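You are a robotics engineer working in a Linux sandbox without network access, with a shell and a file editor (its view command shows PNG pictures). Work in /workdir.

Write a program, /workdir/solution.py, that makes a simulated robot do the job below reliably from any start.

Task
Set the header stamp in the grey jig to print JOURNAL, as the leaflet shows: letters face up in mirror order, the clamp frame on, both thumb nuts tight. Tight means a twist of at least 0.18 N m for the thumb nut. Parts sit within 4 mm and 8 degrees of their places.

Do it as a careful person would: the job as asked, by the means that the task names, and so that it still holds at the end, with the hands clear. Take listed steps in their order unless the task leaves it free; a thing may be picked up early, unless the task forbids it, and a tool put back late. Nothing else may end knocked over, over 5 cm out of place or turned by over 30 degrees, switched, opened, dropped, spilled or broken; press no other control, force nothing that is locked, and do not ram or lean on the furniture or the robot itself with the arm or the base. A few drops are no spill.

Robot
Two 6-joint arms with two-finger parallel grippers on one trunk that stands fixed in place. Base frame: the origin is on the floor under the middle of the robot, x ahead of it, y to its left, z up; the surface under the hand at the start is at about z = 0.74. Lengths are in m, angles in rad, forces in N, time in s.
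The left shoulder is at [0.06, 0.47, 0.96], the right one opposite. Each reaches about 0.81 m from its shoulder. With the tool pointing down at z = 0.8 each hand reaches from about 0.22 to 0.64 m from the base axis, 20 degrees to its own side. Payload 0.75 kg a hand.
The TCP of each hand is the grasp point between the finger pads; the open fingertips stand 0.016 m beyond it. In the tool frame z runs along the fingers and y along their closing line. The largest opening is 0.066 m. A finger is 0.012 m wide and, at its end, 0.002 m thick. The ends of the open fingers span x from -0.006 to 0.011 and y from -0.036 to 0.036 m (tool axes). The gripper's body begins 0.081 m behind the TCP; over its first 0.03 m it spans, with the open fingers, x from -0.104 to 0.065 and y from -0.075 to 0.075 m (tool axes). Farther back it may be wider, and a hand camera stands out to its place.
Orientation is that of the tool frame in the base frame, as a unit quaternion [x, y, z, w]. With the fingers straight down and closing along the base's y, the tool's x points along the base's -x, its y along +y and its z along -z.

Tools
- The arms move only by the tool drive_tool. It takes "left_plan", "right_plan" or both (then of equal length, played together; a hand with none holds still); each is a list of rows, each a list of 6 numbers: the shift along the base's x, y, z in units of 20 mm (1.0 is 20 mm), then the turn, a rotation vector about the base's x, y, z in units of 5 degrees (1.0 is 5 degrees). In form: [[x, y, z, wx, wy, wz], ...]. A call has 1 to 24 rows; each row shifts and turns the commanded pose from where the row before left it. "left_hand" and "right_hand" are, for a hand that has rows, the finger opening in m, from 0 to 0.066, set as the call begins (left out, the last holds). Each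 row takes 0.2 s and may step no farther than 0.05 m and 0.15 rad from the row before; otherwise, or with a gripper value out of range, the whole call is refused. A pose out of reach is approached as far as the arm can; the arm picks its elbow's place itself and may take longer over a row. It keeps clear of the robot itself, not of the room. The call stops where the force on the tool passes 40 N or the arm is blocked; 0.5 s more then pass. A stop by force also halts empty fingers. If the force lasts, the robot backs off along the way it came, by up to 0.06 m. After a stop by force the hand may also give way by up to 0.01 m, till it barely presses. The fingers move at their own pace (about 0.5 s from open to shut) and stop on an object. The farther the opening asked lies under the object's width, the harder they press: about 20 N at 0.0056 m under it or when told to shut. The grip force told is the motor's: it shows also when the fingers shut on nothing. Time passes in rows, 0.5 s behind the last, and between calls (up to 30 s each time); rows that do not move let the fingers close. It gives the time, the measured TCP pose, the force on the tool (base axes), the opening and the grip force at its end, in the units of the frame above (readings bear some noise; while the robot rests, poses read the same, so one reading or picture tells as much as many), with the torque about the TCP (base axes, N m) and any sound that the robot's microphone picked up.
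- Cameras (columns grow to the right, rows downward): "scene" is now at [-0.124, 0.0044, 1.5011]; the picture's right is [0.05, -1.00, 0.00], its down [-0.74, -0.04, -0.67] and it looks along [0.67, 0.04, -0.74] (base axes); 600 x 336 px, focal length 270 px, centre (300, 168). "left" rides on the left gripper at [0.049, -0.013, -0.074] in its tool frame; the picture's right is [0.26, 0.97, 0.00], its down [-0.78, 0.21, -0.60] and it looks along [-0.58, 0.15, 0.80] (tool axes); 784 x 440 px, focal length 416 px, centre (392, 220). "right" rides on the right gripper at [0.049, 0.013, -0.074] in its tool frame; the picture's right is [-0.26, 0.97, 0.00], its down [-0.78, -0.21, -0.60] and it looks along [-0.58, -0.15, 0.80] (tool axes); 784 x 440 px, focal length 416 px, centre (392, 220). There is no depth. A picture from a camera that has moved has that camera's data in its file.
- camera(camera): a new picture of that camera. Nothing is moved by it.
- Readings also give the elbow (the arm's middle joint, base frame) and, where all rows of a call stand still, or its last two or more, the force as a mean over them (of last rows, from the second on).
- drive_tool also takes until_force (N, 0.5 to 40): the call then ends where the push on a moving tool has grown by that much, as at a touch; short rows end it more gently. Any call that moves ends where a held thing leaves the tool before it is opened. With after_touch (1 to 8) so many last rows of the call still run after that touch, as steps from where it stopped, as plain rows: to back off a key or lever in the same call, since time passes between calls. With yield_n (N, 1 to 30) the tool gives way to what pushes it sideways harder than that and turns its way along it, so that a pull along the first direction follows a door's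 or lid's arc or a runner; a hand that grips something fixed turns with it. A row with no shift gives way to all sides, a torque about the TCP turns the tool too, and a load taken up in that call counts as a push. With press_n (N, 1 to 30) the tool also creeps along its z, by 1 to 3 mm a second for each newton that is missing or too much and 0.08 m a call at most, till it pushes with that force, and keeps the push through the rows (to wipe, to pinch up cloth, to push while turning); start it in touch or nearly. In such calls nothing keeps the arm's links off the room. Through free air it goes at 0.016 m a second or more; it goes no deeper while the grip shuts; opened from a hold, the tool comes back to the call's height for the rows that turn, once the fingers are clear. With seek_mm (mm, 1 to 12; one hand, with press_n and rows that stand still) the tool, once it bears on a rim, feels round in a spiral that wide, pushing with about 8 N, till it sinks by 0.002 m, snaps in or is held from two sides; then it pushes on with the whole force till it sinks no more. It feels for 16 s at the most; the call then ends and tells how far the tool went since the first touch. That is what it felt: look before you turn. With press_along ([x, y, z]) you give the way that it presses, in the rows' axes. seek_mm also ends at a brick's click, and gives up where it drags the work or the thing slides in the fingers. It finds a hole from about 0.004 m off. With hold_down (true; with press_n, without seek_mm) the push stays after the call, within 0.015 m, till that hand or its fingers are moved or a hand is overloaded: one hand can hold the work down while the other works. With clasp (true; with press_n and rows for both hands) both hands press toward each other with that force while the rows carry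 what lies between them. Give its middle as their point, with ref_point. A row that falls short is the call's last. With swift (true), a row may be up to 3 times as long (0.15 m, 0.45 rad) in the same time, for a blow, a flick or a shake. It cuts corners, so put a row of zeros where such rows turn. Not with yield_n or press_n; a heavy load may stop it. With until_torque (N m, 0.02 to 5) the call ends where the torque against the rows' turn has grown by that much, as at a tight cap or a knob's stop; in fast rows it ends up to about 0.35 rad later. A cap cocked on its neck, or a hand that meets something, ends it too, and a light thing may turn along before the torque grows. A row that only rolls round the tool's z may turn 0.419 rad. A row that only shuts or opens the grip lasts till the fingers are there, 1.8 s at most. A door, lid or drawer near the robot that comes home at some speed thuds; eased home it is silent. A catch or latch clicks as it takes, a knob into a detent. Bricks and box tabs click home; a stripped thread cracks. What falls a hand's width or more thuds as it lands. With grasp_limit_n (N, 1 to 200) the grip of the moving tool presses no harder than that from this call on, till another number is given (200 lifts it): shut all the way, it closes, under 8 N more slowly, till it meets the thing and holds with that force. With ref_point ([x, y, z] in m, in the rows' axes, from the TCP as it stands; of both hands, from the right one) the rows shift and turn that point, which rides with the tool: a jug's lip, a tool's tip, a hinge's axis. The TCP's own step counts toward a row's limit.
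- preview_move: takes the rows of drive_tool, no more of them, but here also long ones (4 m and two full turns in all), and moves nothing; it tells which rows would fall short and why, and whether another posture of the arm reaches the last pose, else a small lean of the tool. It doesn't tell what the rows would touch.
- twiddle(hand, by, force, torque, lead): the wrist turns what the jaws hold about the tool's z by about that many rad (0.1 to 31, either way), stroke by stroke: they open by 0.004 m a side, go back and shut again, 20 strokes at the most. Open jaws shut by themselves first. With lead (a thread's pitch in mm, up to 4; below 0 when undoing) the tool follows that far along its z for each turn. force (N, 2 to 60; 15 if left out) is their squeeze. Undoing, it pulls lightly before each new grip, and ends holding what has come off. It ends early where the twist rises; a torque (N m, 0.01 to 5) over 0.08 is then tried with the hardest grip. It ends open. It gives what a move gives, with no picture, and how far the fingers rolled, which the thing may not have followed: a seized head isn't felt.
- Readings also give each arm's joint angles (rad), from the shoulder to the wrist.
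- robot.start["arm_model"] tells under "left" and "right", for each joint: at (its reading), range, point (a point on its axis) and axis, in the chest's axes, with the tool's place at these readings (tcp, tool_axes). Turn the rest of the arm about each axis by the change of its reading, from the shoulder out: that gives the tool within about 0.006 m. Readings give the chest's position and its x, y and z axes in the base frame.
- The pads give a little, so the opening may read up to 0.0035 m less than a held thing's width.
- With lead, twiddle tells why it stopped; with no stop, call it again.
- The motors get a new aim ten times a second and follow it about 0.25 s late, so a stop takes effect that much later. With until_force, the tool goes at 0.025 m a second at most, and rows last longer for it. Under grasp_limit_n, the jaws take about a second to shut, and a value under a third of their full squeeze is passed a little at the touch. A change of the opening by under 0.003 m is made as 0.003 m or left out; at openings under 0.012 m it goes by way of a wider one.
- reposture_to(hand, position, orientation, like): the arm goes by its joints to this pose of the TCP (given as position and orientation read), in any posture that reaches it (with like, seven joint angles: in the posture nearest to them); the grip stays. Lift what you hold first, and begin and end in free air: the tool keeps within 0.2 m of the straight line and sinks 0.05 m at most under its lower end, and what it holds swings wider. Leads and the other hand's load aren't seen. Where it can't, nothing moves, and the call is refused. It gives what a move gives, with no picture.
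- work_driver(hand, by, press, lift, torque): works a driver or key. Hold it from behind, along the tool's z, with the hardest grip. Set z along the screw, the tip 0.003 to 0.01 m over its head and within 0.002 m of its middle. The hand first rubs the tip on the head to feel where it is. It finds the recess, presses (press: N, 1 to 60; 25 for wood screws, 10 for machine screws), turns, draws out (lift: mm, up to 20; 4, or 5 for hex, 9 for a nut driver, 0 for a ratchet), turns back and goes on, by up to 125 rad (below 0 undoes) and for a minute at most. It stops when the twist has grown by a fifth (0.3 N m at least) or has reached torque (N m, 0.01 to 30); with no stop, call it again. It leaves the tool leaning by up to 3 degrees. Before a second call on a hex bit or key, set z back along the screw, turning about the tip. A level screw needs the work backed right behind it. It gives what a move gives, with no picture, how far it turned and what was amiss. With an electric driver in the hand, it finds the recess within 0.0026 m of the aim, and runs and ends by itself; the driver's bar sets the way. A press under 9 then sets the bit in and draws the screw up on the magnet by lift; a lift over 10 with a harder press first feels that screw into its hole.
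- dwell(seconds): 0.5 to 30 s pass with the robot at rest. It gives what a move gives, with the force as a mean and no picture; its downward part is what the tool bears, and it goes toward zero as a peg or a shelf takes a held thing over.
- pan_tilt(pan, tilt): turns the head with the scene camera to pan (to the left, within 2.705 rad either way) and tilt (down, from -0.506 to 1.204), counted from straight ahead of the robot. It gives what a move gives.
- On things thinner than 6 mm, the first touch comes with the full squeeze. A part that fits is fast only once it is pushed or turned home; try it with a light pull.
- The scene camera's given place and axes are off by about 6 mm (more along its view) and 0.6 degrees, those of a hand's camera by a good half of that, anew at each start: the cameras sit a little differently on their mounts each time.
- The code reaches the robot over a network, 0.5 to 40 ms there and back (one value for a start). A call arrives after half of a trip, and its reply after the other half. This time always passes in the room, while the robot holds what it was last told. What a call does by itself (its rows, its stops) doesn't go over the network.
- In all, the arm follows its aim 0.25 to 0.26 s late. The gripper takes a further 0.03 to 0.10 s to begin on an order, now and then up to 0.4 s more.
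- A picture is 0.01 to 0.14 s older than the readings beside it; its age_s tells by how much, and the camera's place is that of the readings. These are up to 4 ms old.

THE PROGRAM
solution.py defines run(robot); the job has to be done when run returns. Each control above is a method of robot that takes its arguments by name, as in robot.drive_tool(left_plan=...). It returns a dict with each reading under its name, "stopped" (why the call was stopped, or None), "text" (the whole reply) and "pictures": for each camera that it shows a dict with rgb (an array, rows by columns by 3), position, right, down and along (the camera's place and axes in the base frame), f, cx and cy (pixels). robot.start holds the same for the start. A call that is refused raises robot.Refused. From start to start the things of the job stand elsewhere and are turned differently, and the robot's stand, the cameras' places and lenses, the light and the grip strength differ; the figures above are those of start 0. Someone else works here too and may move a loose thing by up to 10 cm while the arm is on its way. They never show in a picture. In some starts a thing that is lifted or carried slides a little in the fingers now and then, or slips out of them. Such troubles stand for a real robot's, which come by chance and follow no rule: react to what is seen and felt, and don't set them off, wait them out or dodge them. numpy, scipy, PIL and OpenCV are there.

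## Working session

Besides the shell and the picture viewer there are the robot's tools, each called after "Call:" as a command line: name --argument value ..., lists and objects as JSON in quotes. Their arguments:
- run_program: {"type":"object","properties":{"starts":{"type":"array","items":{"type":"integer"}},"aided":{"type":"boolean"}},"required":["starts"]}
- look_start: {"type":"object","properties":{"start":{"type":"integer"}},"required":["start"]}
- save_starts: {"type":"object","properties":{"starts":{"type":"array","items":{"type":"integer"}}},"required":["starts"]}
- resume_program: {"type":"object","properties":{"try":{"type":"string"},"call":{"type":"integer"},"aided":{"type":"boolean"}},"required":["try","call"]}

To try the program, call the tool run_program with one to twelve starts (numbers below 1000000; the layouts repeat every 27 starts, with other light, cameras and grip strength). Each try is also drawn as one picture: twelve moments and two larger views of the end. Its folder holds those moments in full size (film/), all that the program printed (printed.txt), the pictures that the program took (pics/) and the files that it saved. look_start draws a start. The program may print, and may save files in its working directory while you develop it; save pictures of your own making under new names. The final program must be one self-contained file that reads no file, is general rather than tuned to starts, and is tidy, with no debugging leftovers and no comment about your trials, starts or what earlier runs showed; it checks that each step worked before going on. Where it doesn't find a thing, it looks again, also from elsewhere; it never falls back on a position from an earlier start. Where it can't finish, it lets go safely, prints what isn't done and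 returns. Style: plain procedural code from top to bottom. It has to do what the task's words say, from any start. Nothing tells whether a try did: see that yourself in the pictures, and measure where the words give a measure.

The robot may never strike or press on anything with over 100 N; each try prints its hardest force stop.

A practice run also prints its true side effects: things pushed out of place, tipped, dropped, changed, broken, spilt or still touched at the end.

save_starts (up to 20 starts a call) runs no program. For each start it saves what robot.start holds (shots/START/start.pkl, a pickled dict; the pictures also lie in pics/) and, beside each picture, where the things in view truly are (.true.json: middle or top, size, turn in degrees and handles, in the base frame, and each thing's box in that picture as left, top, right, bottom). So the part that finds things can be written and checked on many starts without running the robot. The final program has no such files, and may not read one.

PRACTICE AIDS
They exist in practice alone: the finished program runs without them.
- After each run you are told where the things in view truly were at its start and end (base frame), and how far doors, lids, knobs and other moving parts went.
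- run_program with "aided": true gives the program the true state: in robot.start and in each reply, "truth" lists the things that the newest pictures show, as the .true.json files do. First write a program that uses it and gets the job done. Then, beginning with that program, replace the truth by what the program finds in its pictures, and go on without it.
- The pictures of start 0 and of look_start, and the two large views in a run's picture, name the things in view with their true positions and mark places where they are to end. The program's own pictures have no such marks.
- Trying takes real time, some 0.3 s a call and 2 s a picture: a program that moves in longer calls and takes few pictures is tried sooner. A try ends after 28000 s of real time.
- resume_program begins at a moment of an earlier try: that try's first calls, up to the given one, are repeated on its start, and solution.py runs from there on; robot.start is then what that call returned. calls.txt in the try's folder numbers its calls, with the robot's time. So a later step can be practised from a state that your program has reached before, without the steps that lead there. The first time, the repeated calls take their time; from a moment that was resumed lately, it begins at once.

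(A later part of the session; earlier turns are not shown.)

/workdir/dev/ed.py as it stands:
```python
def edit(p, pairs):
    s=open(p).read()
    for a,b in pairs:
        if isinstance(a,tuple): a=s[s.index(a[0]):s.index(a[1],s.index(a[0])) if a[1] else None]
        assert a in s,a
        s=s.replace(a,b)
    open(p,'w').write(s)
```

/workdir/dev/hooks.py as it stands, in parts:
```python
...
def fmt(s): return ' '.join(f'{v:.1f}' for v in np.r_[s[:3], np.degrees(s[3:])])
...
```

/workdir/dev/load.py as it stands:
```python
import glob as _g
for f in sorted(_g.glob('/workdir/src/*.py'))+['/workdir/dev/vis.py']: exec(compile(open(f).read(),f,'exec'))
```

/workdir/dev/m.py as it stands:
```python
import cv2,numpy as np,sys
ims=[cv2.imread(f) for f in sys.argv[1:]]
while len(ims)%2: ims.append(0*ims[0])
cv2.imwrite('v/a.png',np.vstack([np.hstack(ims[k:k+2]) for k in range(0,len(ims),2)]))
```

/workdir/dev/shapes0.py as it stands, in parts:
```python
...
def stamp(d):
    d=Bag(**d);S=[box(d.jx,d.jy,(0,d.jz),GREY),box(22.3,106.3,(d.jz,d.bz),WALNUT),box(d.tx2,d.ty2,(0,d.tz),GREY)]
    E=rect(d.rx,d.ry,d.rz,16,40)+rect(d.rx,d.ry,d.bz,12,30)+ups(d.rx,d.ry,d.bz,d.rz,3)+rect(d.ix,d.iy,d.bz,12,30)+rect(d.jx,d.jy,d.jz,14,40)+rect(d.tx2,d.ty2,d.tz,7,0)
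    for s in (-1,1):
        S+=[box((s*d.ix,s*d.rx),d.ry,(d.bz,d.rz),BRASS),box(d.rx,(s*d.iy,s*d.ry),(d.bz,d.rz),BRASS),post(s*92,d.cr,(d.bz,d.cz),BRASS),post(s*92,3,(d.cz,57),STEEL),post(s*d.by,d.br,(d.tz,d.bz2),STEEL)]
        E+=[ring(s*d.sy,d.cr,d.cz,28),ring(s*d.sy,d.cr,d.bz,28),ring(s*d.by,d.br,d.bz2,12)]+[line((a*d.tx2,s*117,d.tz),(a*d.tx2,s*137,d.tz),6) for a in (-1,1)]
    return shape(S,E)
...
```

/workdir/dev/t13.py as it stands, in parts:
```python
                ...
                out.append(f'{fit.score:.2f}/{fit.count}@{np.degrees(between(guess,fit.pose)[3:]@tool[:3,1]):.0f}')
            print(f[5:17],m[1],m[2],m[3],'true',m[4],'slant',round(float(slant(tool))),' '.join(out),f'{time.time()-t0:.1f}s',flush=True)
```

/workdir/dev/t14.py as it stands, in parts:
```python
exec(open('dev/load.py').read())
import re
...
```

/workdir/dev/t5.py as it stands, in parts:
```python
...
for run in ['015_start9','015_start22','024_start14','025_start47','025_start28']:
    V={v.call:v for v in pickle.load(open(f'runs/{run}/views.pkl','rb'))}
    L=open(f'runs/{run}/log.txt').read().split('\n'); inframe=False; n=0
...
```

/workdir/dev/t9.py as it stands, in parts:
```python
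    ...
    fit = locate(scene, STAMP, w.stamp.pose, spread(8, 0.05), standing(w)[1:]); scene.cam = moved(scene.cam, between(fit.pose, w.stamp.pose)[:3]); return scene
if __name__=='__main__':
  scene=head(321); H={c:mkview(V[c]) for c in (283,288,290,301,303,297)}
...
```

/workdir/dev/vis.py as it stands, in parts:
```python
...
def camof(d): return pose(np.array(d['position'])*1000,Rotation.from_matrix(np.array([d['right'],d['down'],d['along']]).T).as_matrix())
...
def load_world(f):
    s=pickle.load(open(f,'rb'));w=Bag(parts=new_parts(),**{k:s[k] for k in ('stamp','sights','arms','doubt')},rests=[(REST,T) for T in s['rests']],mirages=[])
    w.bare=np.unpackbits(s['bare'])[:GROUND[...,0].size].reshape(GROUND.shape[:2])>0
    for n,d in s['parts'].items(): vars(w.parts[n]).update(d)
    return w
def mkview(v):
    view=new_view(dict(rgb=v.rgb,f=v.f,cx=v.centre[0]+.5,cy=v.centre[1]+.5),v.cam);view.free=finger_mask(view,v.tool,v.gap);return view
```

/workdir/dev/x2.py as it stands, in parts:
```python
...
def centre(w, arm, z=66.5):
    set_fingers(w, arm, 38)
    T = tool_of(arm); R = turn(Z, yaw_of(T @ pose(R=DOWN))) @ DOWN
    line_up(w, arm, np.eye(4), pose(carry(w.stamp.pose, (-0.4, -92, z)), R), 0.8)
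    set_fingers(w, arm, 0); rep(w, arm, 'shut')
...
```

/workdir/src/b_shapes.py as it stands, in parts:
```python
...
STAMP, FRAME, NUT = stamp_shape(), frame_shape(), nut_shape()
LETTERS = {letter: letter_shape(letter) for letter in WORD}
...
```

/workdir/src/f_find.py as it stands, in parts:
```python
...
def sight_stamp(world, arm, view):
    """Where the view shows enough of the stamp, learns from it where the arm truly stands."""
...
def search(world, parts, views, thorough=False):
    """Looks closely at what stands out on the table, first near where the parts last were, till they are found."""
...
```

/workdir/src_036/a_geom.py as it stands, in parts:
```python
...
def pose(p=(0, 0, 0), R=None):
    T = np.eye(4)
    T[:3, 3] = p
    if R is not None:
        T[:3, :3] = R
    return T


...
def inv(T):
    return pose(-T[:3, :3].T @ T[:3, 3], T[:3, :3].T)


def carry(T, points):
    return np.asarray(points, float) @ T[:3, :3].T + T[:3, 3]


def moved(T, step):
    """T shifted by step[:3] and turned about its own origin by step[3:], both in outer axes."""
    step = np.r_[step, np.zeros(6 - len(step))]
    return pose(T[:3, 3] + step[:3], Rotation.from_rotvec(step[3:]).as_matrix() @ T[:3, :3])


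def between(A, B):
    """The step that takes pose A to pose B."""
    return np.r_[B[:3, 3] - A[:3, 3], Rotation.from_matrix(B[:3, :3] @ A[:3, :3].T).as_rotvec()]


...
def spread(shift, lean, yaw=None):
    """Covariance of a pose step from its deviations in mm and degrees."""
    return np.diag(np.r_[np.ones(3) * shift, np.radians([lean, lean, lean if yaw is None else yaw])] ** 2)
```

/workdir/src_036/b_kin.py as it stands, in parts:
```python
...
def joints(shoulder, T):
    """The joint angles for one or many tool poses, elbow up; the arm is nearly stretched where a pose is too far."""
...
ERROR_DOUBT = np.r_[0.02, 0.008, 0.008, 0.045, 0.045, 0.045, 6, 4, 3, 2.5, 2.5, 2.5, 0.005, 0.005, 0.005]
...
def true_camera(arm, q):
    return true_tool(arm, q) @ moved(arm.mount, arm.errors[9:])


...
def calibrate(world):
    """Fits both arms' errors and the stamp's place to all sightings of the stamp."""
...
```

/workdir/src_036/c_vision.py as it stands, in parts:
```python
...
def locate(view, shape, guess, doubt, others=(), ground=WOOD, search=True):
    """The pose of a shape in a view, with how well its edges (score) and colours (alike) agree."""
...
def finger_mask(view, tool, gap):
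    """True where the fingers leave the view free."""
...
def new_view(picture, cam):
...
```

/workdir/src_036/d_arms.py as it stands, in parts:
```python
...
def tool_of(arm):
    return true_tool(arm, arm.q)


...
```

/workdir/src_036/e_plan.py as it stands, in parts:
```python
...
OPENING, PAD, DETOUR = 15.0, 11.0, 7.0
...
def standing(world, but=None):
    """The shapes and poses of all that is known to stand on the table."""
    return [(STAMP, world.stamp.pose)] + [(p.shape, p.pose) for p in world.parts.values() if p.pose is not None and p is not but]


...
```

View /workdir/runs/037_start110/film.png

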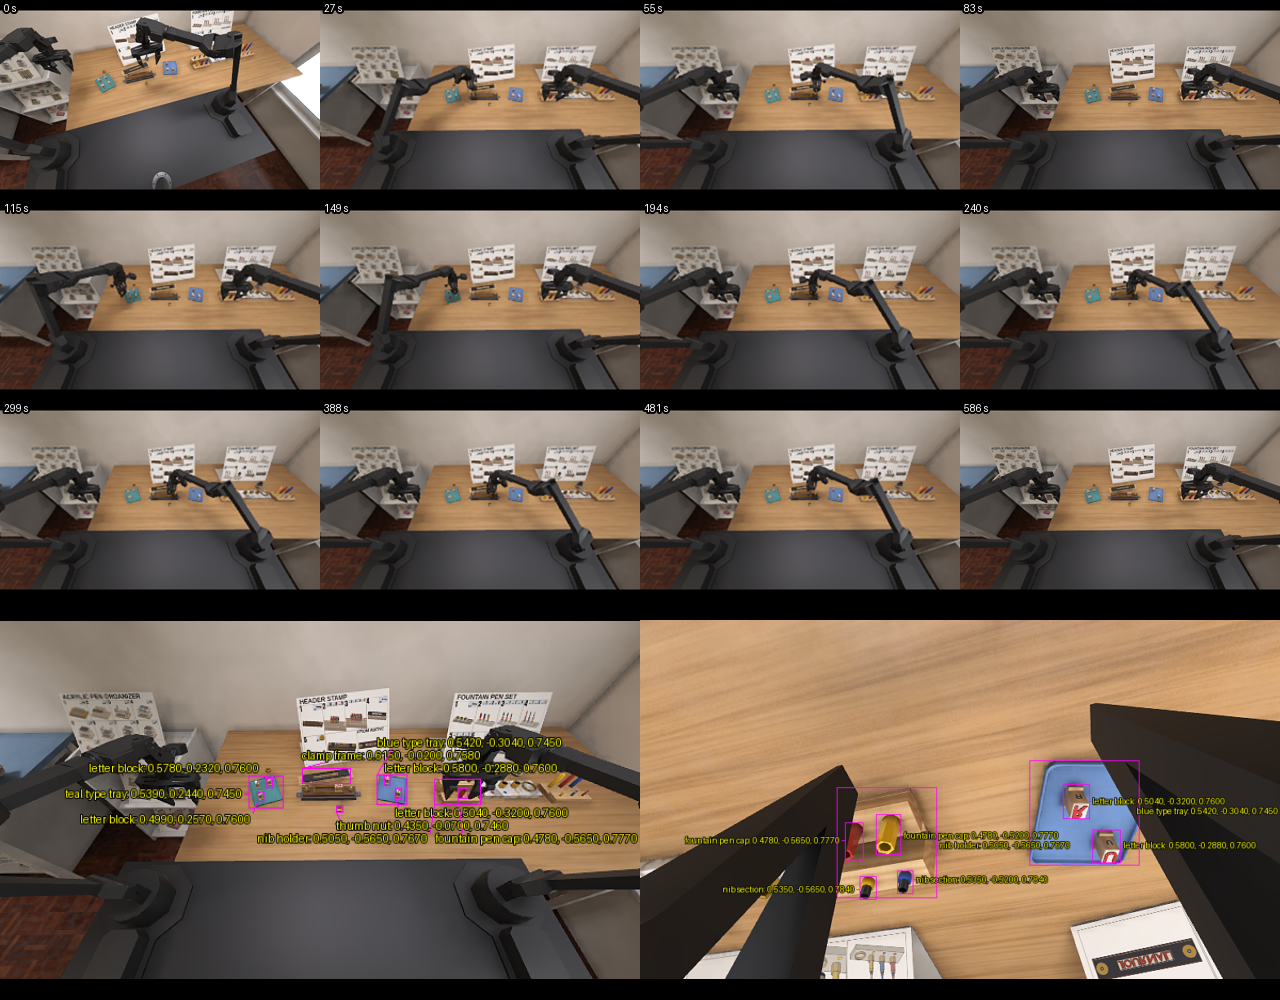

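```bash
cd /workdir && grep -E '  stamp |STAMP' runs/037_start110/log.txt | cut -c1-330 | head -70; python3 dev/m.py runs/037_start110/d090_refind.jpg runs/037_start110/d098_grip.jpg runs/037_start110/d111_refind.jpg runs/037_start110/d113_refind.jpg
```

```text
[6 13s]   stamp left True score 0.84 alike 0.00 n 609 seen-model 16.5 9.1 -2.5 0.4 0.4 0.8 rest -0.0 -0.0 -0.0 -0.0 0.0 -0.0
[8 16s]   stamp left True score 0.82 alike 0.00 n 431 seen-model 0.2 0.4 0.8 -0.3 -0.1 0.0 rest -0.0 0.0 0.1 -0.1 -0.0 0.0
[10 20s]   stamp left True score 0.83 alike 0.00 n 559 seen-model 1.0 0.5 -0.0 0.1 0.2 -0.0 rest 0.0 -0.0 -0.0 0.0 0.1 -0.0
[13 28s]   stamp left True score 0.82 alike 0.00 n 330 seen-model -0.3 0.6 0.6 -0.2 -0.1 0.0 rest -0.0 -0.0 0.4 -0.1 -0.0 0.0
[16 36s]   stamp left True score 0.85 alike 0.00 n 534 seen-model -0.5 0.2 -0.0 -0.0 0.1 -0.1 rest -0.2 0.1 0.1 -0.0 0.1 -0.1
[18 40s]   stamp left True score 0.82 alike 0.00 n 446 seen-model 0.1 0.4 -0.3 0.1 -0.1 0.0 rest 0.1 0.1 -0.1 0.0 -0.1 -0.0
[21 47s]   stamp right True score 0.82 alike 0.00 n 601 seen-model -8.7 22.1 13.9 3.6 1.0 1.6 rest -0.0 -0.0 0.0 0.0 0.0 0.0
[23 51s]   stamp right True score 0.82 alike 0.00 n 467 seen-model 1.7 -0.3 0.6 0.0 -0.3 -0.0 rest -0.0 -0.0 0.1 -0.0 -0.1 -0.0
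[25 55s]   stamp right True score 0.66 alike 0.00 n 552 seen-model -0.9 -1.5 -1.2 -0.9 0.2 -0.2 rest -0.0 -0.3 -0.3 -0.3 0.0 -0.2
[28 63s]   stamp right False score 0.28 alike 0.00 n 308 seen-model 0.3 0.3 0.8 -0.2 0.0 -0.1 rest 
[31 70s]   stamp right True score 0.67 alike 0.00 n 533 seen-model 1.0 -0.7 0.1 -0.2 -0.1 -0.3 rest 0.3 -0.1 0.0 -0.1 0.0 -0.1
[33 75s]   stamp right True score 0.79 alike 0.00 n 415 seen-model -0.8 -0.0 -0.4 0.2 0.1 0.1 rest -0.2 0.0 -0.3 0.2 0.1 0.1
[35 78s]   stamp right True score 0.80 alike 0.00 n 574 seen-model -0.9 -1.5 -0.0 0.4 -0.0 0.1 rest -0.8 -1.3 -0.0 0.3 -0.0 0.1
[35 78s] STAMP True 508.8 -33.7 740.0 0.0 0.0 -0.8 [array([-12.65,  -2.94,   4.59,  -3.54, -11.71,  16.73,  -0.6 ,   1.98,  -1.05,   1.49,  -1.88,  -1.36,  -5.42,   0.13,   0.49]), array([  9.04,   4.44,  -1.51, -41.34,  30.69,  41.97,   0.09,  -2.02,  -2.65,  -0.4 ,   0.98,   7.14,   9.64,  -2.51,   0.31])]
[40 96s]   stamp right True score 0.86 alike 0.00 n 341 seen-model -1.0 -1.2 0.0 0.1 0.2 -0.1 rest -0.6 -0.5 0.0 0.1 0.2 -0.1
[45 105s]   stamp left True score 0.72 alike 0.00 n 121 seen-model -0.1 -0.1 0.3 0.0 0.2 0.1 rest -0.0 0.1 0.1 0.0 0.2 0.1
[47 114s]   stamp left True score 0.87 alike 0.00 n 169 seen-model -0.4 -0.6 0.4 0.1 0.0 -0.0 rest -0.2 -0.2 0.2 0.1 0.0 -0.0
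[58 138s]   stamp right True score 0.85 alike 0.00 n 487 seen-model -0.1 -1.7 0.9 0.3 -0.2 0.2 rest 0.0 -0.6 0.5 0.2 -0.1 0.1
[61 149s]   stamp left True score 0.86 alike 0.00 n 245 seen-model -0.2 -0.3 0.1 -0.0 0.1 -0.0 rest -0.1 -0.2 0.1 -0.0 0.1 -0.0
[80 184s]   stamp right True score 0.64 alike 0.00 n 164 seen-model 0.4 0.2 0.1 -0.1 -0.1 -0.1 rest 0.2 -0.0 -0.0 -0.1 -0.1 -0.1
[90 197s]   stamp right True score 0.74 alike 0.00 n 445 seen-model -0.1 -0.4 -0.0 -0.3 -0.8 0.1 rest -0.1 -0.3 0.1 -0.3 -0.7 0.1
[98 213s]   stamp right False score 0.24 alike 0.00 n 147 seen-model -0.4 -0.3 0.5 -0.1 -0.1 0.2 rest 
[111 232s]   stamp right False score 0.33 alike 0.00 n 294 seen-model -0.4 -0.4 0.7 -0.1 -0.0 0.2 rest 
[113 236s]   stamp right False score 0.34 alike 0.00 n 283 seen-model -0.5 -0.8 0.4 0.0 0.1 0.1 rest 
[119 244s]   stamp right False score 0.24 alike 0.00 n 143 seen-model -0.1 -0.4 0.6 -0.1 0.0 0.1 rest 
[129 259s]   stamp right False score 0.32 alike 0.00 n 295 seen-model -0.3 -0.8 0.6 0.1 -0.1 0.0 rest 
[131 262s]   stamp right False score 0.31 alike 0.00 n 273 seen-model -0.1 -0.6 0.5 0.2 -0.0 0.0 rest 
[138 272s]   stamp right False score 0.27 alike 0.00 n 136 seen-model 0.5 -0.3 0.6 -0.0 0.0 0.2 rest 
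[149 290s]   stamp right False score 0.32 alike 0.00 n 298 seen-model -0.4 -0.5 0.5 0.1 -0.0 0.1 rest 
[151 292s]   stamp right False score 0.32 alike 0.00 n 272 seen-model -0.1 -0.8 0.5 -0.0 -0.1 -0.0 rest 
[158 302s]   stamp right False score 0.24 alike 0.00 n 130 seen-model -0.4 -0.1 0.5 -0.0 -0.0 0.1 rest 
[169 318s]   stamp right False score 0.30 alike 0.00 n 289 seen-model -0.4 -0.7 0.4 0.0 -0.1 0.0 rest 
[171 321s]   stamp right False score 0.30 alike 0.00 n 268 seen-model -0.1 -0.8 0.5 -0.0 0.0 -0.1 rest 
[176 327s]   stamp right False score 0.26 alike 0.00 n 128 seen-model -0.3 -0.4 0.7 -0.1 -0.0 0.1 rest 
[187 342s]   stamp right False score 0.33 alike 0.00 n 294 seen-model -0.3 -0.9 0.5 0.1 -0.0 0.2 rest 
[189 346s]   stamp right False score 0.34 alike 0.00 n 298 seen-model -0.4 -0.8 0.4 0.1 0.0 0.1 rest 
[194 353s]   stamp right False score 0.25 alike 0.00 n 143 seen-model -0.3 -0.4 0.8 -0.1 0.0 0.2 rest 
[204 368s]   stamp right False score 0.31 alike 0.00 n 291 seen-model -0.5 -0.7 0.7 0.1 -0.1 0.1 rest 
[206 371s]   stamp right False score 0.30 alike 0.00 n 269 seen-model -0.2 -0.6 0.4 -0.0 -0.0 0.0 rest 
[211 378s]   stamp right False score 0.27 alike 0.00 n 126 seen-model -0.5 -0.4 0.6 -0.1 -0.0 0.2 rest 
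[223 395s]   stamp right False score 0.34 alike 0.00 n 286 seen-model -0.2 -0.6 0.6 0.1 -0.1 0.1 rest 
[225 399s]   stamp right False score 0.30 alike 0.00 n 276 seen-model -0.4 -0.7 0.6 0.0 -0.1 0.1 rest 
[231 408s]   stamp right False score 0.25 alike 0.00 n 125 seen-model -0.6 -0.4 0.6 -0.1 -0.0 0.2 rest 
[240 420s]   stamp right False score 0.31 alike 0.00 n 292 seen-model -0.4 -0.9 0.6 0.0 -0.0 0.1 rest 
[242 423s]   stamp right False score 0.33 alike 0.00 n 291 seen-model -0.4 -0.3 0.5 -0.3 -0.1 0.1 rest 
[247 429s]   stamp right False score 0.24 alike 0.00 n 143 seen-model 0.1 -0.4 0.6 -0.1 -0.0 0.3 rest 
[256 442s]   stamp right False score 0.33 alike 0.00 n 292 seen-model -0.5 -0.5 0.5 0.1 -0.1 0.2 rest 
[258 445s]   stamp right False score 0.27 alike 0.00 n 267 seen-model -0.2 -0.1 0.2 -0.3 -0.1 -0.0 rest 
[263 452s]   stamp right False score 0.24 alike 0.00 n 142 seen-model -0.6 -0.4 0.7 -0.1 -0.1 0.2 rest 
[272 464s]   stamp right False score 0.31 alike 0.00 n 297 seen-model -0.3 -0.5 0.5 0.0 -0.0 0.2 rest 
[274 469s]   stamp right False score 0.31 alike 0.00 n 263 seen-model -0.3 -0.8 0.4 -0.1 -0.1 -0.1 rest 
[280 478s]   stamp right False score 0.21 alike 0.00 n 141 seen-model -0.5 -0.1 0.5 -0.0 -0.1 0.2 rest 
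[292 497s]   stamp right False score 0.30 alike 0.00 n 285 seen-model -0.5 -0.2 0.5 -0.3 -0.1 0.1 rest 
[294 500s]   stamp right False score 0.31 alike 0.00 n 256 seen-model -0.3 -0.3 0.3 0.0 -0.0 0.0 rest 
[299 506s]   stamp right False score 0.28 alike 0.00 n 123 seen-model 0.2 -0.1 0.5 -0.0 0.1 0.3 rest 
[310 524s]   stamp right False score 0.32 alike 0.00 n 268 seen-model -0.4 -0.1 0.4 0.0 -0.0 0.1 rest 
[312 527s]   stamp right False score 0.31 alike 0.00 n 266 seen-model -0.2 -0.1 0.5 -0.2 -0.1 0.1 rest 
[319 537s]   stamp right False score 0.25 alike 0.00 n 146 seen-model -0.5 -0.4 0.5 -0.1 -0.0 0.2 rest 
[329 551s]   stamp right False score 0.32 alike 0.00 n 293 seen-model -0.6 -0.6 0.6 -0.1 -0.1 0.1 rest 
[331 555s]   stamp right False score 0.30 alike 0.00 n 264 seen-model -0.3 -0.5 0.5 -0.0 -0.1 -0.0 rest 
[337 564s]   stamp right False score 0.24 alike 0.00 n 131 seen-model -0.5 -0.2 0.6 -0.1 -0.0 0.1 rest 
[348 581s]   stamp right False score 0.31 alike 0.00 n 293 seen-model -0.6 -0.7 0.7 0.1 0.0 0.0 rest 
```

View /workdir/v/a.png

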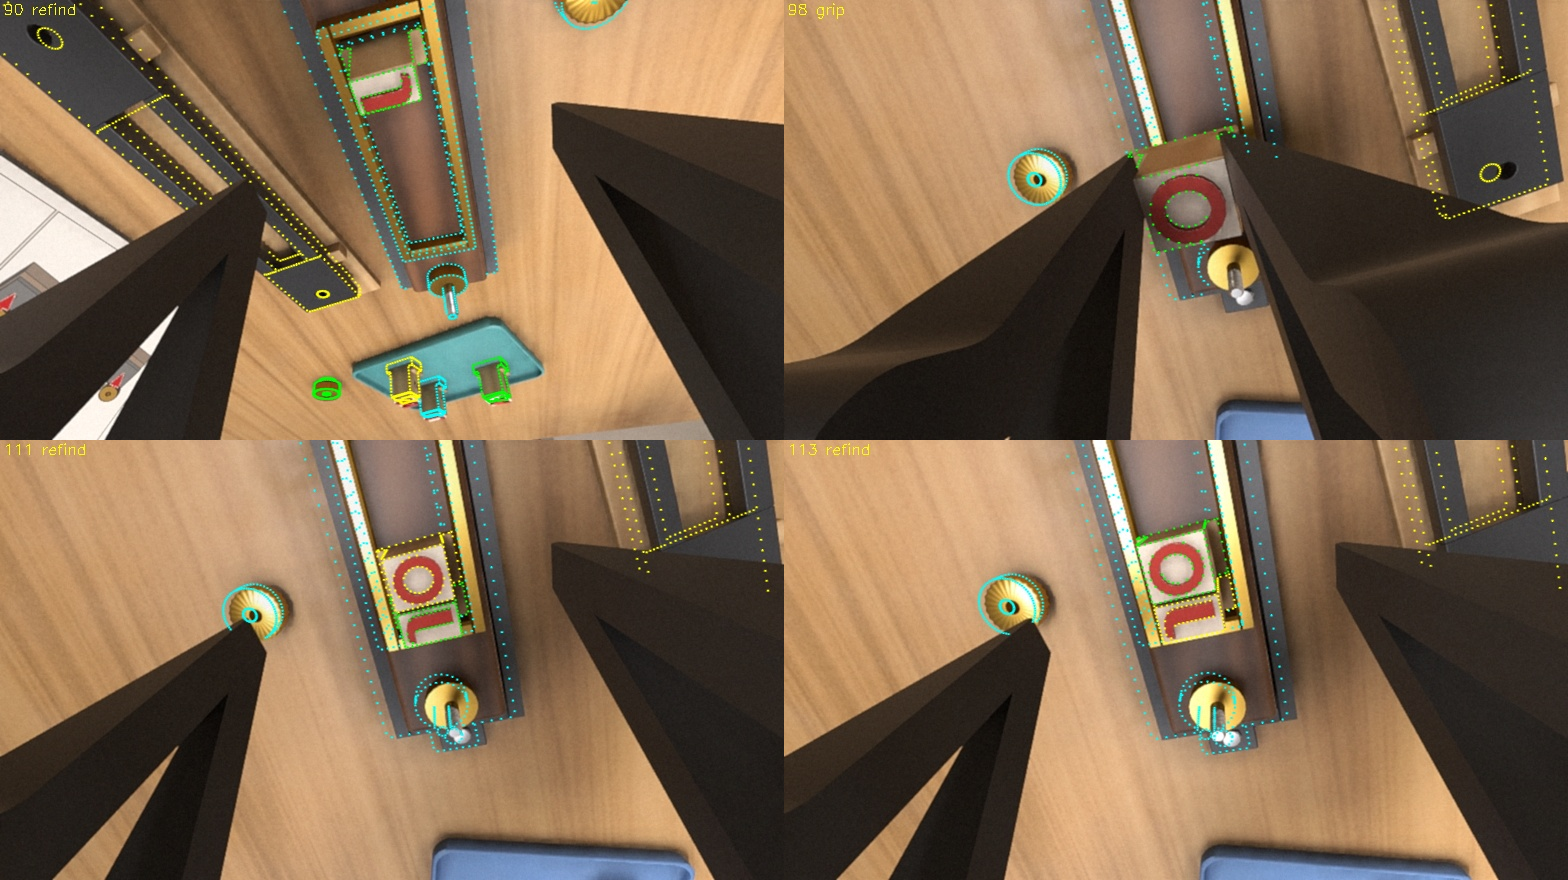

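```bash
cd /workdir && ls runs/037_start110/pics | head -8; cat runs/037_start110/pics/$(ls runs/037_start110/pics | grep json | sed -n 5p); cat > dev/replay.py <<'E'
exec(open('dev/load.py').read())
import os
def replay(run,last=400,verbose=True):
    V=pickle.load(open(f'runs/{run}/views.pkl','rb'))
    S=sorted(glob.glob(f'runs/{run}/state_*.pkl'),key=lambda f:int(f.split('_')[-1][:-4]));calls=[int(f.split('_')[-1][:-4]) for f in S]
    w=load_world(S[0]);w.sights=[];w.stamp=Bag(first=w.stamp.first,pose=w.stamp.first)
    for a in w.arms: a.errors=np.zeros(15);a.load=None
    for p in w.parts.values(): p.pose=None
    calibrate(w);out=[]
    grips={int(os.path.basename(f)[1:].split('_')[0]) for f in glob.glob(f'runs/{run}/d*_grip.jpg')}
    for v in V:
        if v.call>last: break
        k=[i for i,c in enumerate(calls) if c<=v.call]
        if k:
            st=pickle.load(open(S[k[-1]],'rb'))
            for n,d in st['parts'].items(): w.parts[n].pose=d['pose']
        arm=[a for a in w.arms if a.name==v.arm][0]
        d=json.load(open(f'runs/{run}/pics/{v.call:03d}_{v.arm}.json'))
        arm.q=joints(arm.shoulder,camof(d)@inv(arm.mount));arm.gap=v.gap
        arm.load=None
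        if v.call in grips:
            near=NUT if 22<v.gap<27 else FRAME if v.gap>35 else LETTERS['O']
            arm.load=Bag(shape=near);T=tool_of(arm);arm.grip=inv(T)@pose(carry(T,PAD*Z)-(10 if near is NUT else 6 if near is FRAME else 25)*Z)
        view=new_view(dict(rgb=v.rgb,f=v.f,cx=v.centre[0]+.5,cy=v.centre[1]+.5),true_camera(arm,arm.q));view.free=finger_mask(view,tool_of(arm),v.gap)
        FITS.clear();before=w.stamp.pose;t0=time.time()
        r=sight_stamp(w,arm,view)
        if FITS:
            f=FITS[-1];out.append((v.call,r,f.score,f.count))
            if verbose: print(v.call,v.arm,r,f'first {FITS[0].score:.2f} {f.score:.2f} n{f.count} fits {len(FITS)}',fmt(between(before,f.pose)),'rest',r and fmt(between(w.stamp.pose,true_camera(arm,arm.q)@w.sights[-1].pose)),f'{time.time()-t0:.1f}s',flush=True)
    print(run,w.stamp.pose[:3,3],[a.errors*np.r_[[1e3]*6,[1]*6,[1e3]*3] for a in w.arms],'misfits',np.round([s.misfit for s in w.sights]).astype(int).tolist())
    return out
FITS=[];_f=fit_edges
def fit_edges(*a):
    FITS.append(_f(*a));return FITS[-1]
if __name__=='__main__':
    for run in sys.argv[2:]: replay(run,int(sys.argv[1]))
E
python3 dev/replay.py 131 037_start110
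```

```text
000_left.json
000_left.png
000_right.json
000_right.png
000_scene.json
000_scene.png
005_scene.json
005_scene.png
{"position": [0.3656, 0.0814, 1.0225], "right": [0.4983, 0.8589, -0.1179], "down": [0.6957, -0.315, 0.6457], "along": [0.5175, -0.4038, -0.7545], "f": 415.6, "cx": 392.0, "cy": 220.0, "age_s": 0.014}Traceback (most recent call last):
  File "/workdir/dev/replay.py", line 36, in <module>
    for run in sys.argv[2:]: replay(run,int(sys.argv[1]))
                             ~~~~~~^^^^^^^^^^^^^^^^^^^^^^
  File "/workdir/dev/replay.py", line 18, in replay
    d=json.load(open(f'runs/{run}/pics/{v.call:03d}_{v.arm}.json'))
                ~~~~^^^^^^^^^^^^^^^^^^^^^^^^^^^^^^^^^^^^^^^^^^^^^^
FileNotFoundError: [Errno 2] No such file or directory: 'runs/037_start110/pics/006_left.json'
```

```bash
cd /workdir && ls runs/037_start110/pics | grep json | head -20 | tr '\n' ' '; head -12 runs/037_start110/calls.txt | cut -c1-200; ls runs/037_start110/pics | wc -l
```

```text
000_left.json 000_right.json 000_scene.json 005_scene.json 007_left.json 010_left.json 012_left.json 016_left.json 020_left.json 023_left.json 027_right.json 029_right.json 032_right.json 036_right.json 040_right.json 043_right.json 045_right.json 049_scene.json 052_right.json 056_scene.json 1 3.2 s drive_tool
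2 6.4 s drive_tool
3 7.6 s pan_tilt
4 7.6 s camera
5 12.6 s drive_tool
6 12.6 s camera
7 15.9 s drive_tool
8 15.9 s camera
9 20.2 s drive_tool
10 20.3 s camera
11 26.7 s drive_tool
12 28.4 s drive_tool
150
```

```bash
cd /workdir && python3 - <<'E'
exec(open('dev/ed.py').read())
edit('dev/replay.py',[
("    for v in V:\n","    P=[f for f in sorted(glob.glob(f'runs/{run}/pics/*.json')) if 'scene' not in f and '/000_' not in f]\n    for v,pic in zip(V,P):\n        assert v.arm in pic\n"),
("open(f'runs/{run}/pics/{v.call:03d}_{v.arm}.json')","open(pic)")])
E
python3 dev/replay.py 131 037_start110
```

```text
6 left True first 0.31 0.84 n609 fits 3 [16.93  9.7  -2.46  0.43  0.39  0.81] rest [-0.   -0.   -0.   -0.    0.01 -0.  ] 0.9s
8 left True first 0.82 0.82 n432 fits 3 [-0.12 -0.05  0.64 -0.26  0.02 -0.03] rest [-0.06  0.01  0.09 -0.05  0.05 -0.01] 0.5s
10 left True first 0.83 0.83 n559 fits 3 [0.66 0.63 0.21 0.11 0.15 0.03] rest [-0.04  0.07  0.1   0.03  0.05  0.01] 0.6s
13 left True first 0.82 0.82 n330 fits 2 [-0.8  -0.04  0.29 -0.18 -0.26  0.08] rest [-0.01 -0.1   0.3  -0.13 -0.04  0.04] 0.1s
16 left True first 0.85 0.85 n534 fits 2 [ 0.03 -0.07  0.3  -0.01  0.11 -0.02] rest [-0.03  0.01  0.15 -0.    0.06 -0.  ] 0.1s
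18 left True first 0.83 0.83 n440 fits 2 [ 0.1   0.11  0.   -0.01 -0.09 -0.01] rest [ 0.07  0.04  0.01 -0.   -0.08 -0.  ] 0.1s
21 right True first 0.35 0.82 n601 fits 3 [-9.81 21.81 13.48  3.44  1.07  1.61] rest [-0.02 -0.    0.02  0.01  0.04  0.01] 0.6s
23 right True first 0.81 0.81 n468 fits 3 [ 1.9   0.72  1.09  0.22 -0.38 -0.12] rest [-0.06 -0.02  0.28 -0.01 -0.09 -0.06] 0.8s
25 right True first 0.69 0.70 n543 fits 2 [-0.92 -2.04 -0.93 -0.4   0.25  0.03] rest [-0.06 -0.16 -0.18 -0.11  0.07 -0.07] 0.1s
28 right False first 0.31 0.31 n293 fits 2 [-0.08 -1.07  0.65  0.19  0.05 -0.05] rest False 0.1s
31 right True first 0.84 0.84 n527 fits 2 [ 0.79 -1.62  0.6   0.38 -0.   -0.11] rest [ 0.01 -0.27  0.17  0.08  0.07  0.01] 0.1s
33 right True first 0.82 0.82 n397 fits 2 [0.09 0.37 0.22 0.17 0.02 0.01] rest [-0.03  0.04  0.06  0.05  0.01 -0.  ] 0.1s
35 right True first 0.80 0.80 n575 fits 2 [-0.24 -0.21 -0.18 -0.09  0.03 -0.05] rest [-0.16 -0.14 -0.13 -0.07  0.01 -0.04] 0.1s
40 right True first 0.86 0.86 n341 fits 2 [-0.53 -0.15  0.17 -0.07  0.09 -0.03] rest [-0.29 -0.08  0.13 -0.06  0.04 -0.03] 0.1s
45 left True first 0.70 0.70 n121 fits 2 [ 0.45 -0.37  0.6   0.1   0.24 -0.  ] rest [-0.08  0.1   0.22  0.12  0.16 -0.01] 0.1s
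47 left True first 0.88 0.86 n171 fits 2 [ 0.42 -0.32  0.63  0.01  0.07 -0.04] rest [-0.09 -0.05  0.25  0.02  0.05 -0.07] 0.1s
58 right True first 0.86 0.86 n471 fits 2 [ 0.27  0.09 -0.04 -0.   -0.03 -0.01] rest [ 0.16  0.04 -0.03  0.   -0.03 -0.01] 0.2s
61 left True first 0.85 0.85 n249 fits 2 [ 0.11 -0.08  0.04 -0.05  0.04 -0.02] rest [ 0.06 -0.07  0.04 -0.05  0.04 -0.02] 0.2s
80 right True first 0.84 0.85 n191 fits 2 [ 0.18 -0.12  0.16  0.15 -0.04  0.11] rest [ 0.1  -0.07  0.1   0.11 -0.03  0.09] 0.2s
90 right True first 0.79 0.82 n444 fits 2 [-0.09 -0.18  0.25  0.05 -0.66 -0.01] rest [-0.03 -0.13  0.23  0.04 -0.6  -0.  ] 0.2s
98 right True first 0.74 0.77 n175 fits 2 [ 0.52 -0.01  0.56  0.11 -0.37  0.08] rest [ 0.3   0.08  0.51  0.07 -0.36  0.07] 0.2s
111 right True first 0.74 0.78 n286 fits 2 [ 0.2   0.07  0.35  0.04 -0.64  0.05] rest [ 0.2   0.08  0.34  0.04 -0.55  0.05] 0.2s
113 right True first 0.74 0.77 n269 fits 2 [ 0.38  0.25  0.63  0.13 -0.64  0.01] rest [ 0.34  0.23  0.6   0.12 -0.55  0.01] 0.2s
119 right True first 0.80 0.79 n158 fits 2 [ 0.49 -0.03  0.15  0.05  0.01 -0.  ] rest [ 0.36 -0.04  0.12  0.05  0.    0.  ] 0.2s
129 right True first 0.76 0.80 n299 fits 2 [ 0.13  0.54  0.3  -0.16 -0.6   0.09] rest [ 0.13  0.47  0.28 -0.13 -0.54  0.09] 0.2s
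131 right True first 0.76 0.79 n266 fits 2 [-0.08  0.59  0.82 -0.13 -0.33  0.12] rest [-0.05  0.51  0.78 -0.1  -0.29  0.11] 0.2s
037_start110 [512.22 -35.15 740.  ] [array([ -8.75,  -1.07,   2.39,  -2.77, -11.55,  15.92,  -0.61,  -0.62,   0.69,   0.83,  -1.67,   0.46,  -4.66,  -0.64,   0.48]), array([  6.15,   7.89,  -3.84, -45.4 ,  33.72,  37.18,  -0.09,   0.63,   1.48,  -1.9 ,  -1.57,   9.99,   7.97,  -3.19,   0.66])] misfits [3, 1, 1, 3, 1, 1, 5, 2, 23, 5, 2, 2, 4, 1, 1, 1, 0, 1, 13, 2, 5, 8, 4, 10, 12]
```

```bash
cd /workdir && cat > dev/errs.py <<'E'
exec(open('dev/load.py').read())
import re
E=[]
for d in sorted(glob.glob('runs/03[0-367]*')):
    S=sorted(glob.glob(d+'/state_*.pkl'),key=lambda f:int(f.split('_')[-1][:-4]))
    s=pickle.load(open(S[-1],'rb'))
    L=[l for l in open(d+'/log.txt') if '  stamp ' in l]
    sc=np.array([float(re.search(r'score ([\d.]+)',l)[1]) for l in L]);n=np.array([int(re.search(r' n (\d+)',l)[1]) for l in L])
    m=np.array([x.misfit for x in s['sights']])
    for a in s['arms']:
        e=a.errors.copy();e[9:12]=a.mount[:3,:3].T@e[9:12];E.append(e)
    print(d[5:],len(L),'failed',(sc<.55).sum(),'big&low',((n>250)&(sc<.7)).sum(),'of',(n>250).sum(),'misfit med',np.median(m).round(1),'max',m.max().round(),E[-2][9:12],E[-1][9:12])
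E=np.array(E);print(np.sqrt((E**2).mean(0))*np.r_[[1e3]*6,[1]*6,[1e3]*3]);print(ERROR_DOUBT*np.r_[[1e3]*6,[1]*6,[1e3]*3]);print(E.mean(0)*np.r_[[1e3]*6,[1]*6,[1e3]*3])
E
python3 dev/errs.py
```

```text
030_start43 48 failed 0 big&low 0 of 28 misfit med 5.3 max 11.0 [-0.09  2.39 -6.02] [0.27 0.81 5.5 ]
030_start48 39 failed 0 big&low 0 of 24 misfit med 4.7 max 27.0 [-2.2  -1.55 -3.9 ] [ 1.44 -0.57  7.58]
031_start57 38 failed 0 big&low 0 of 23 misfit med 4.8 max 13.0 [-3.6  -1.35 -3.74] [ 1.28 -0.68  6.5 ]
031_start61 38 failed 3 big&low 3 of 25 misfit med 5.7 max 15.0 [ 0.36  1.35 -1.95] [ 0.83 -3.29  5.8 ]
032_start59 39 failed 2 big&low 1 of 25 misfit med 9.2 max 46.0 [-1.7   4.31  4.47] [5.95 4.32 3.33]
032_start64 41 failed 2 big&low 2 of 27 misfit med 5.3 max 19.0 [ 1.07 -1.98  3.79] [ 1.92 -1.06  0.79]
032_start66 35 failed 3 big&low 3 of 25 misfit med 5.6 max 44.0 [ 3.07  1.87 -4.86] [-1.83 -0.66 -2.82]
033_start58 34 failed 0 big&low 0 of 25 misfit med 7.3 max 26.0 [ 0.43  1.52 -1.34] [-0.92  1.64  4.01]
033_start62 39 failed 0 big&low 0 of 27 misfit med 4.3 max 12.0 [2.65 0.39 9.39] [ 0.36 -1.28  2.61]
033_start65 32 failed 0 big&low 1 of 22 misfit med 3.8 max 84.0 [-2.98  4.03 -0.18] [-2.5  -1.66  6.18]
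033_start67 45 failed 0 big&low 0 of 32 misfit med 5.5 max 39.0 [-5.42 -0.18  3.8 ] [ 4.53 -1.72 -0.72]
033_start72 36 failed 0 big&low 0 of 22 misfit med 3.7 max 20.0 [-1.26 -1.21  1.3 ] [ 1.13 -0.89 -0.96]
033_start73 36 failed 1 big&low 1 of 22 misfit med 4.6 max 24.0 [-0.46 -0.21  5.66] [-0.35  1.88  3.65]
036_start100 77 failed 15 big&low 0 of 21 misfit med 4.0 max 22.0 [-3.7   1.63 -3.06] [-1.48 -0.79 -0.54]
036_start104 41 failed 0 big&low 0 of 25 misfit med 3.4 max 16.0 [-0.91 -1.92  2.49] [ 0.15 -3.78  1.98]
036_start105 33 failed 0 big&low 0 of 24 misfit med 4.0 max 24.0 [-1.21  3.86  0.04] [1.39 0.78 6.18]
036_start106 36 failed 0 big&low 0 of 24 misfit med 3.3 max 20.0 [-0.92  0.89  3.  ] [ 0.31  1.24 -2.23]
036_start107 39 failed 0 big&low 0 of 25 misfit med 3.1 max 12.0 [ 0.22 -3.08 -0.66] [-3.07  1.43 -0.11]
036_start81 39 failed 0 big&low 1 of 25 misfit med 2.7 max 11.0 [-0.39 -5.08 -5.91] [ 0.46 -0.64 -3.92]
036_start83 37 failed 0 big&low 1 of 23 misfit med 3.1 max 31.0 [-1.91 -1.44  5.12] [ 4.21 -1.71  5.12]
036_start87 32 failed 0 big&low 0 of 24 misfit med 2.7 max 13.0 [1.04 3.3  5.23] [ 0.82 -2.21 -2.91]
036_start96 38 failed 0 big&low 0 of 23 misfit med 4.6 max 17.0 [-0.65  0.13 -1.26] [ 1.71 -4.01 -1.41]
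036_start98 34 failed 0 big&low 0 of 21 misfit med 3.2 max 29.0 [-0.31  3.27 -3.55] [-0.1  -0.86  2.69]
037_start109 36 failed 0 big&low 0 of 24 misfit med 5.4 max 37.0 [-0.22  0.62  0.89] [-1.35 -0.42  5.8 ]
037_start110 61 failed 42 big&low 30 of 43 misfit med 3.7 max 47.0 [-1.48 -1.21 -1.28] [ 0.95 -4.29  6.36]
037_start113 35 failed 2 big&low 2 of 24 misfit med 4.1 max 30.0 [-1.01  2.28 -5.96] [ 4.3  -4.97  1.5 ]
037_start114 30 failed 0 big&low 1 of 22 misfit med 4.1 max 56.0 [-1.9  -0.93 -1.71] [ 1.45 -1.46 -2.03]
037_start117 37 failed 2 big&low 2 of 26 misfit med 3.9 max 18.0 [-3.15  1.72  1.72] [ 3.23  1.99 -7.3 ]
037_start120 33 failed 0 big&low 3 of 25 misfit med 6.7 max 216.0 [-1.33  3.05 -0.43] [1.59 0.27 3.49]
037_start122 38 failed 1 big&low 2 of 24 misfit med 3.6 max 15.0 [-0.15 -0.9  -2.77] [ 0.45  0.41 -1.57]
037_start124 42 failed 1 big&low 1 of 25 misfit med 4.9 max 37.0 [0.42 0.27 1.96] [ 0.48  1.09 -4.49]
037_start127 33 failed 0 big&low 0 of 24 misfit med 6.3 max 22.0 [ 0.16 -5.15  3.02] [ 1.58 -2.47 -0.24]
037_start128 48 failed 0 big&low 0 of 27 misfit med 3.3 max 20.0 [ 0.55  0.39 -5.53] [-1.06 -1.28 -1.29]
037_start129 32 failed 0 big&low 0 of 23 misfit med 3.8 max 14.0 [0.35 4.71 3.04] [-0.28  0.38 -6.35]
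037_start130 36 failed 1 big&low 0 of 20 misfit med 4.5 max 16.0 [ 3.7  -0.81  2.39] [ 1.03 -0.43  7.03]
[12.37  4.67  4.95 41.98 28.19 42.5   1.65  1.57  1.73  2.02  2.27  4.02  3.77  3.35  0.57]
[20.   8.   8.  45.  45.  45.   6.   4.   3.   2.5  2.5  2.5  5.   5.   5. ]
[ 2.31 -0.19 -0.02 -6.47  3.45  6.12  0.08  0.   -0.24  0.09 -0.14  0.72 -0.05 -0.31  0.06]
```

```bash
cd /workdir && cat > dev/t15.py <<'E'
exec(open('dev/load.py').read())
import re,os
# all sightings with a low score: what do the wider searches give?
for d in sorted(glob.glob('runs/03[1-367]*')):
    S=sorted(glob.glob(d+'/state_*.pkl'),key=lambda f:int(f.split('_')[-1][:-4]));calls=[int(f.split('_')[-1][:-4]) for f in S]
    L=[l for l in open(d+'/log.txt') if '  stamp ' in l and float(re.search(r'score ([\d.]+)',l)[1])<.6]
    if not L: continue
    V={v.call:v for v in pickle.load(open(d+'/views.pkl','rb'))}
    for l in L[:5]:
        call=int(l[1:].split()[0]);v=V[call];k=[i for i,c in enumerate(calls) if c<=call]
        w=load_world(S[k[-1] if k else 0]);view=mkview(v);others=standing(w)[1:] if k else []
        grip=os.path.exists(f'{d}/d{call:03d}_grip.jpg')
        if grip:
            near=NUT if 22<v.gap<27 else FRAME if v.gap>35 else LETTERS['O']
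            others.append((near,pose(carry(v.tool,PAD*Z)-(10 if near is NUT else 6 if near is FRAME else 25)*Z)))
        T=w.stamp.pose;wide=spread(3,1)
        t0=time.time();a=locate(view,STAMP,T,wide,others);a=fit_edges(view,STAMP,a.pose,a.pose,wide,others,(2,1.5,1.5));t1=time.time()
        b=max((fit_edges(view,STAMP,moved(T,(x,y,0)),T,wide,others) for x in (-6,-4,-2,0,2,4,6) for y in (-3,0,3)),key=lambda f:f.score);b=fit_edges(view,STAMP,b.pose,b.pose,wide,others,(2,1.5,1.5))
        print(d[5:],call,'grip' if grip else '    ',re.search(r'score ([\d.]+)',l)[1],f'| {a.score:.2f} n{a.count}',fmt(between(T,a.pose)).round(1),f'| {b.score:.2f}',fmt(between(T,b.pose)).round(1),f'{t1-t0:.1f} {time.time()-t1:.1f}',flush=True)
E
timeout 570 python3 dev/t15.py
```

```text
031_start61 13      0.24 | 0.84 n316 [-0.3 -5.3  1.5 -0.3 -0.2  0.4] | 0.84 [-0.3 -5.3  1.5 -0.3 -0.2  0.4] 0.9 0.8
031_start61 127      0.49 | 0.74 n395 [ 2.3  0.9  1.6 -0.2  0.5  0.1] | 0.74 [ 2.3  0.9  1.6 -0.2  0.5  0.1] 0.8 1.4
031_start61 166      0.41 | 0.75 n328 [ 2.2  0.4  1.9 -0.3  0.4 -0.1] | 0.75 [ 2.2  0.4  2.  -0.4  0.4 -0.2] 0.8 1.1
032_start59 13      0.48 | 0.91 n302 [ 3.6 12.5 -0.1 -0.6  0.  -0.1] | 0.49 [ 3.6  2.6 -0.6 -0.1  0.  -0.2] 0.7 0.8
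032_start59 89      0.41 | 0.81 n112 [-1.2 -1.4  2.   0.1  0.3  0. ] | 0.81 [-1.2 -1.4  2.   0.1  0.3 -0. ] 0.7 0.8
032_start64 13      0.38 | 0.82 n309 [ 3.4 -5.   1.1 -0.5  0.1  1.4] | 0.82 [ 3.4 -5.   1.1 -0.5  0.1  1.4] 0.7 0.8
032_start64 27      0.45 | 0.83 n558 [ 2.2 -1.1  0.2 -0.2  0.1  0. ] | 0.83 [ 2.2 -1.1  0.2 -0.2  0.1  0. ] 0.7 1.1
032_start64 410      0.59 | 0.69 n118 [-2.8 -0.4  1.4 -0.2 -0.5 -0.4] | 0.70 [-2.9 -0.4  1.3 -0.3 -0.4 -0.5] 0.9 1.2
032_start66 129      0.24 | 0.79 n240 [ 2.   0.2  2.2  0.1  0.8 -0. ] | 0.79 [ 2.   0.2  2.1  0.1  0.8 -0. ] 0.9 1.3
032_start66 145      0.54 | 0.82 n403 [2.9 1.5 1.4 0.2 0.6 0.1] | 0.82 [2.9 1.5 1.4 0.2 0.6 0.1] 1.0 1.6
032_start66 161      0.45 | 0.81 n312 [3.  0.6 1.3 0.3 0.7 0.1] | 0.81 [3.  0.3 1.3 0.2 0.7 0.1] 0.7 1.4
033_start73 13      0.50 | 0.91 n309 [-6.9 -2.7 -0.3 -0.2 -0.1 -1.3] | 0.91 [-6.9 -2.7 -0.3 -0.2 -0.1 -1.3] 0.6 0.7
036_start100 458 grip 0.53 | 0.63 n140 [-0.9  0.1 -0.8 -0.1  1.1  0.2] | 0.63 [-0.9  0.1 -0.8 -0.1  1.1  0.2] 0.8 1.1
036_start100 486      0.55 | 0.58 n126 [-0.3  0.8  0.1 -0.2  0.5 -0.3] | 0.63 [ 3.8  4.6  3.5 -0.3  0.9 -0.2] 0.8 1.0
036_start100 492 grip 0.49 | 0.59 n137 [-1.1 -0.2  0.4 -0.   1.1  0.1] | 0.59 [-1.1 -0.2  0.4 -0.   1.1  0.1] 0.7 1.1
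036_start100 498 grip 0.46 | 0.58 n138 [-1.  -0.1  1.3  0.4  0.9  0.1] | 0.58 [-1.  -0.1  1.3  0.4  0.9  0.1] 0.7 1.0
036_start100 529      0.55 | 0.65 n119 [-2.8  2.2  1.9  0.3 -0.1  0.5] | 0.66 [-2.7  3.9  1.9 -0.1 -0.2 -0.2] 0.7 1.0
036_start83 274      0.57 | 0.58 n177 [-3.1 -1.1  1.  -0.2 -0.1 -0.4] | 0.58 [-3.1 -1.1  1.  -0.2 -0.1 -0.4] 0.7 1.1
036_start83 406 grip 0.57 | 0.59 n125 [-0.4  0.   0.1 -0.   0.7 -0.2] | 0.59 [-0.4  0.   0.1 -0.   0.7 -0.2] 0.9 1.3
037_start110 28      0.28 | 0.86 n290 [ 4.2 -1.5  2.3  0.6  0.3 -0.1] | 0.86 [ 4.2 -1.5  2.3  0.6  0.3 -0.1] 0.8 1.0
037_start110 98 grip 0.24 | 0.78 n131 [ 4.1 -0.7  0.9 -0.1 -0.8  0.2] | 0.78 [ 4.1 -0.7  0.9 -0.1 -0.8  0.2] 0.9 1.2
037_start110 111      0.33 | 0.79 n305 [ 3.9 -1.1  0.8  0.4 -0.2  0.3] | 0.79 [ 3.9 -1.1  0.8  0.4 -0.2  0.3] 1.0 1.4
037_start110 113      0.34 | 0.79 n270 [ 4.2 -0.9  1.3  0.5 -0.4  0.1] | 0.79 [ 4.2 -0.9  1.3  0.5 -0.4  0.1] 1.0 1.4
037_start110 119 grip 0.24 | 0.79 n120 [ 3.9 -0.8  0.8  0.2  0.3  0.2] | 0.78 [ 3.9 -0.8  0.8  0.2  0.3  0.2] 0.7 1.0
037_start113 13      0.34 | 0.80 n318 [-0.   7.3  1.1 -1.1 -0.7 -2. ] | 0.54 [-0.   2.3  0.7 -0.4 -1.1 -2. ] 0.6 0.7
037_start113 18      0.34 | 0.75 n407 [ 3.8 10.8 -0.6  0.4 -0.1 -1.7] | 0.50 [ 3.2  3.7  0.1  0.1 -0.1 -1.8] 0.5 0.8
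037_start114 25      0.59 | 0.75 n560 [-2.7  1.   0.1 -0.7  0.4 -0.4] | 0.75 [-2.7  1.   0.1 -0.7  0.4 -0.4] 0.6 1.0
037_start117 25      0.45 | 0.82 n559 [ 4.4 -0.1  1.  -0.  -0.   0.3] | 0.82 [ 4.4 -0.1  1.  -0.  -0.   0.3] 0.6 0.8
037_start117 28      0.27 | 0.84 n309 [ 0.   1.8  1.4  0.4 -0.3  0.7] | 0.84 [ 0.   1.8  1.4  0.4 -0.3  0.7] 0.6 0.7
037_start120 60 grip 0.56 | 0.97 n168 [-0.8  4.  -0.7 -0.1 -0.2  0.1] | 0.97 [-0.8  4.  -0.7 -0.1 -0.2  0.1] 0.8 1.0
037_start122 25      0.49 | 0.86 n558 [ 2.8 -0.1  1.2  0.  -0.3  0.1] | 0.86 [ 2.8 -0.1  1.2  0.  -0.3  0.1] 0.7 1.0
037_start124 13      0.32 | 0.89 n319 [ 1.6 -0.1  1.1 -0.   0.1  0.4] | 0.89 [ 1.6 -0.1  1.1 -0.   0.1  0.4] 0.6 0.8
037_start130 54      0.44 | 0.89 n198 [ 2.7  0.2  0.6 -0.  -0.2  0.1] | 0.89 [ 2.7  0.2  0.6 -0.  -0.2  0.1] 0.8 1.0
```

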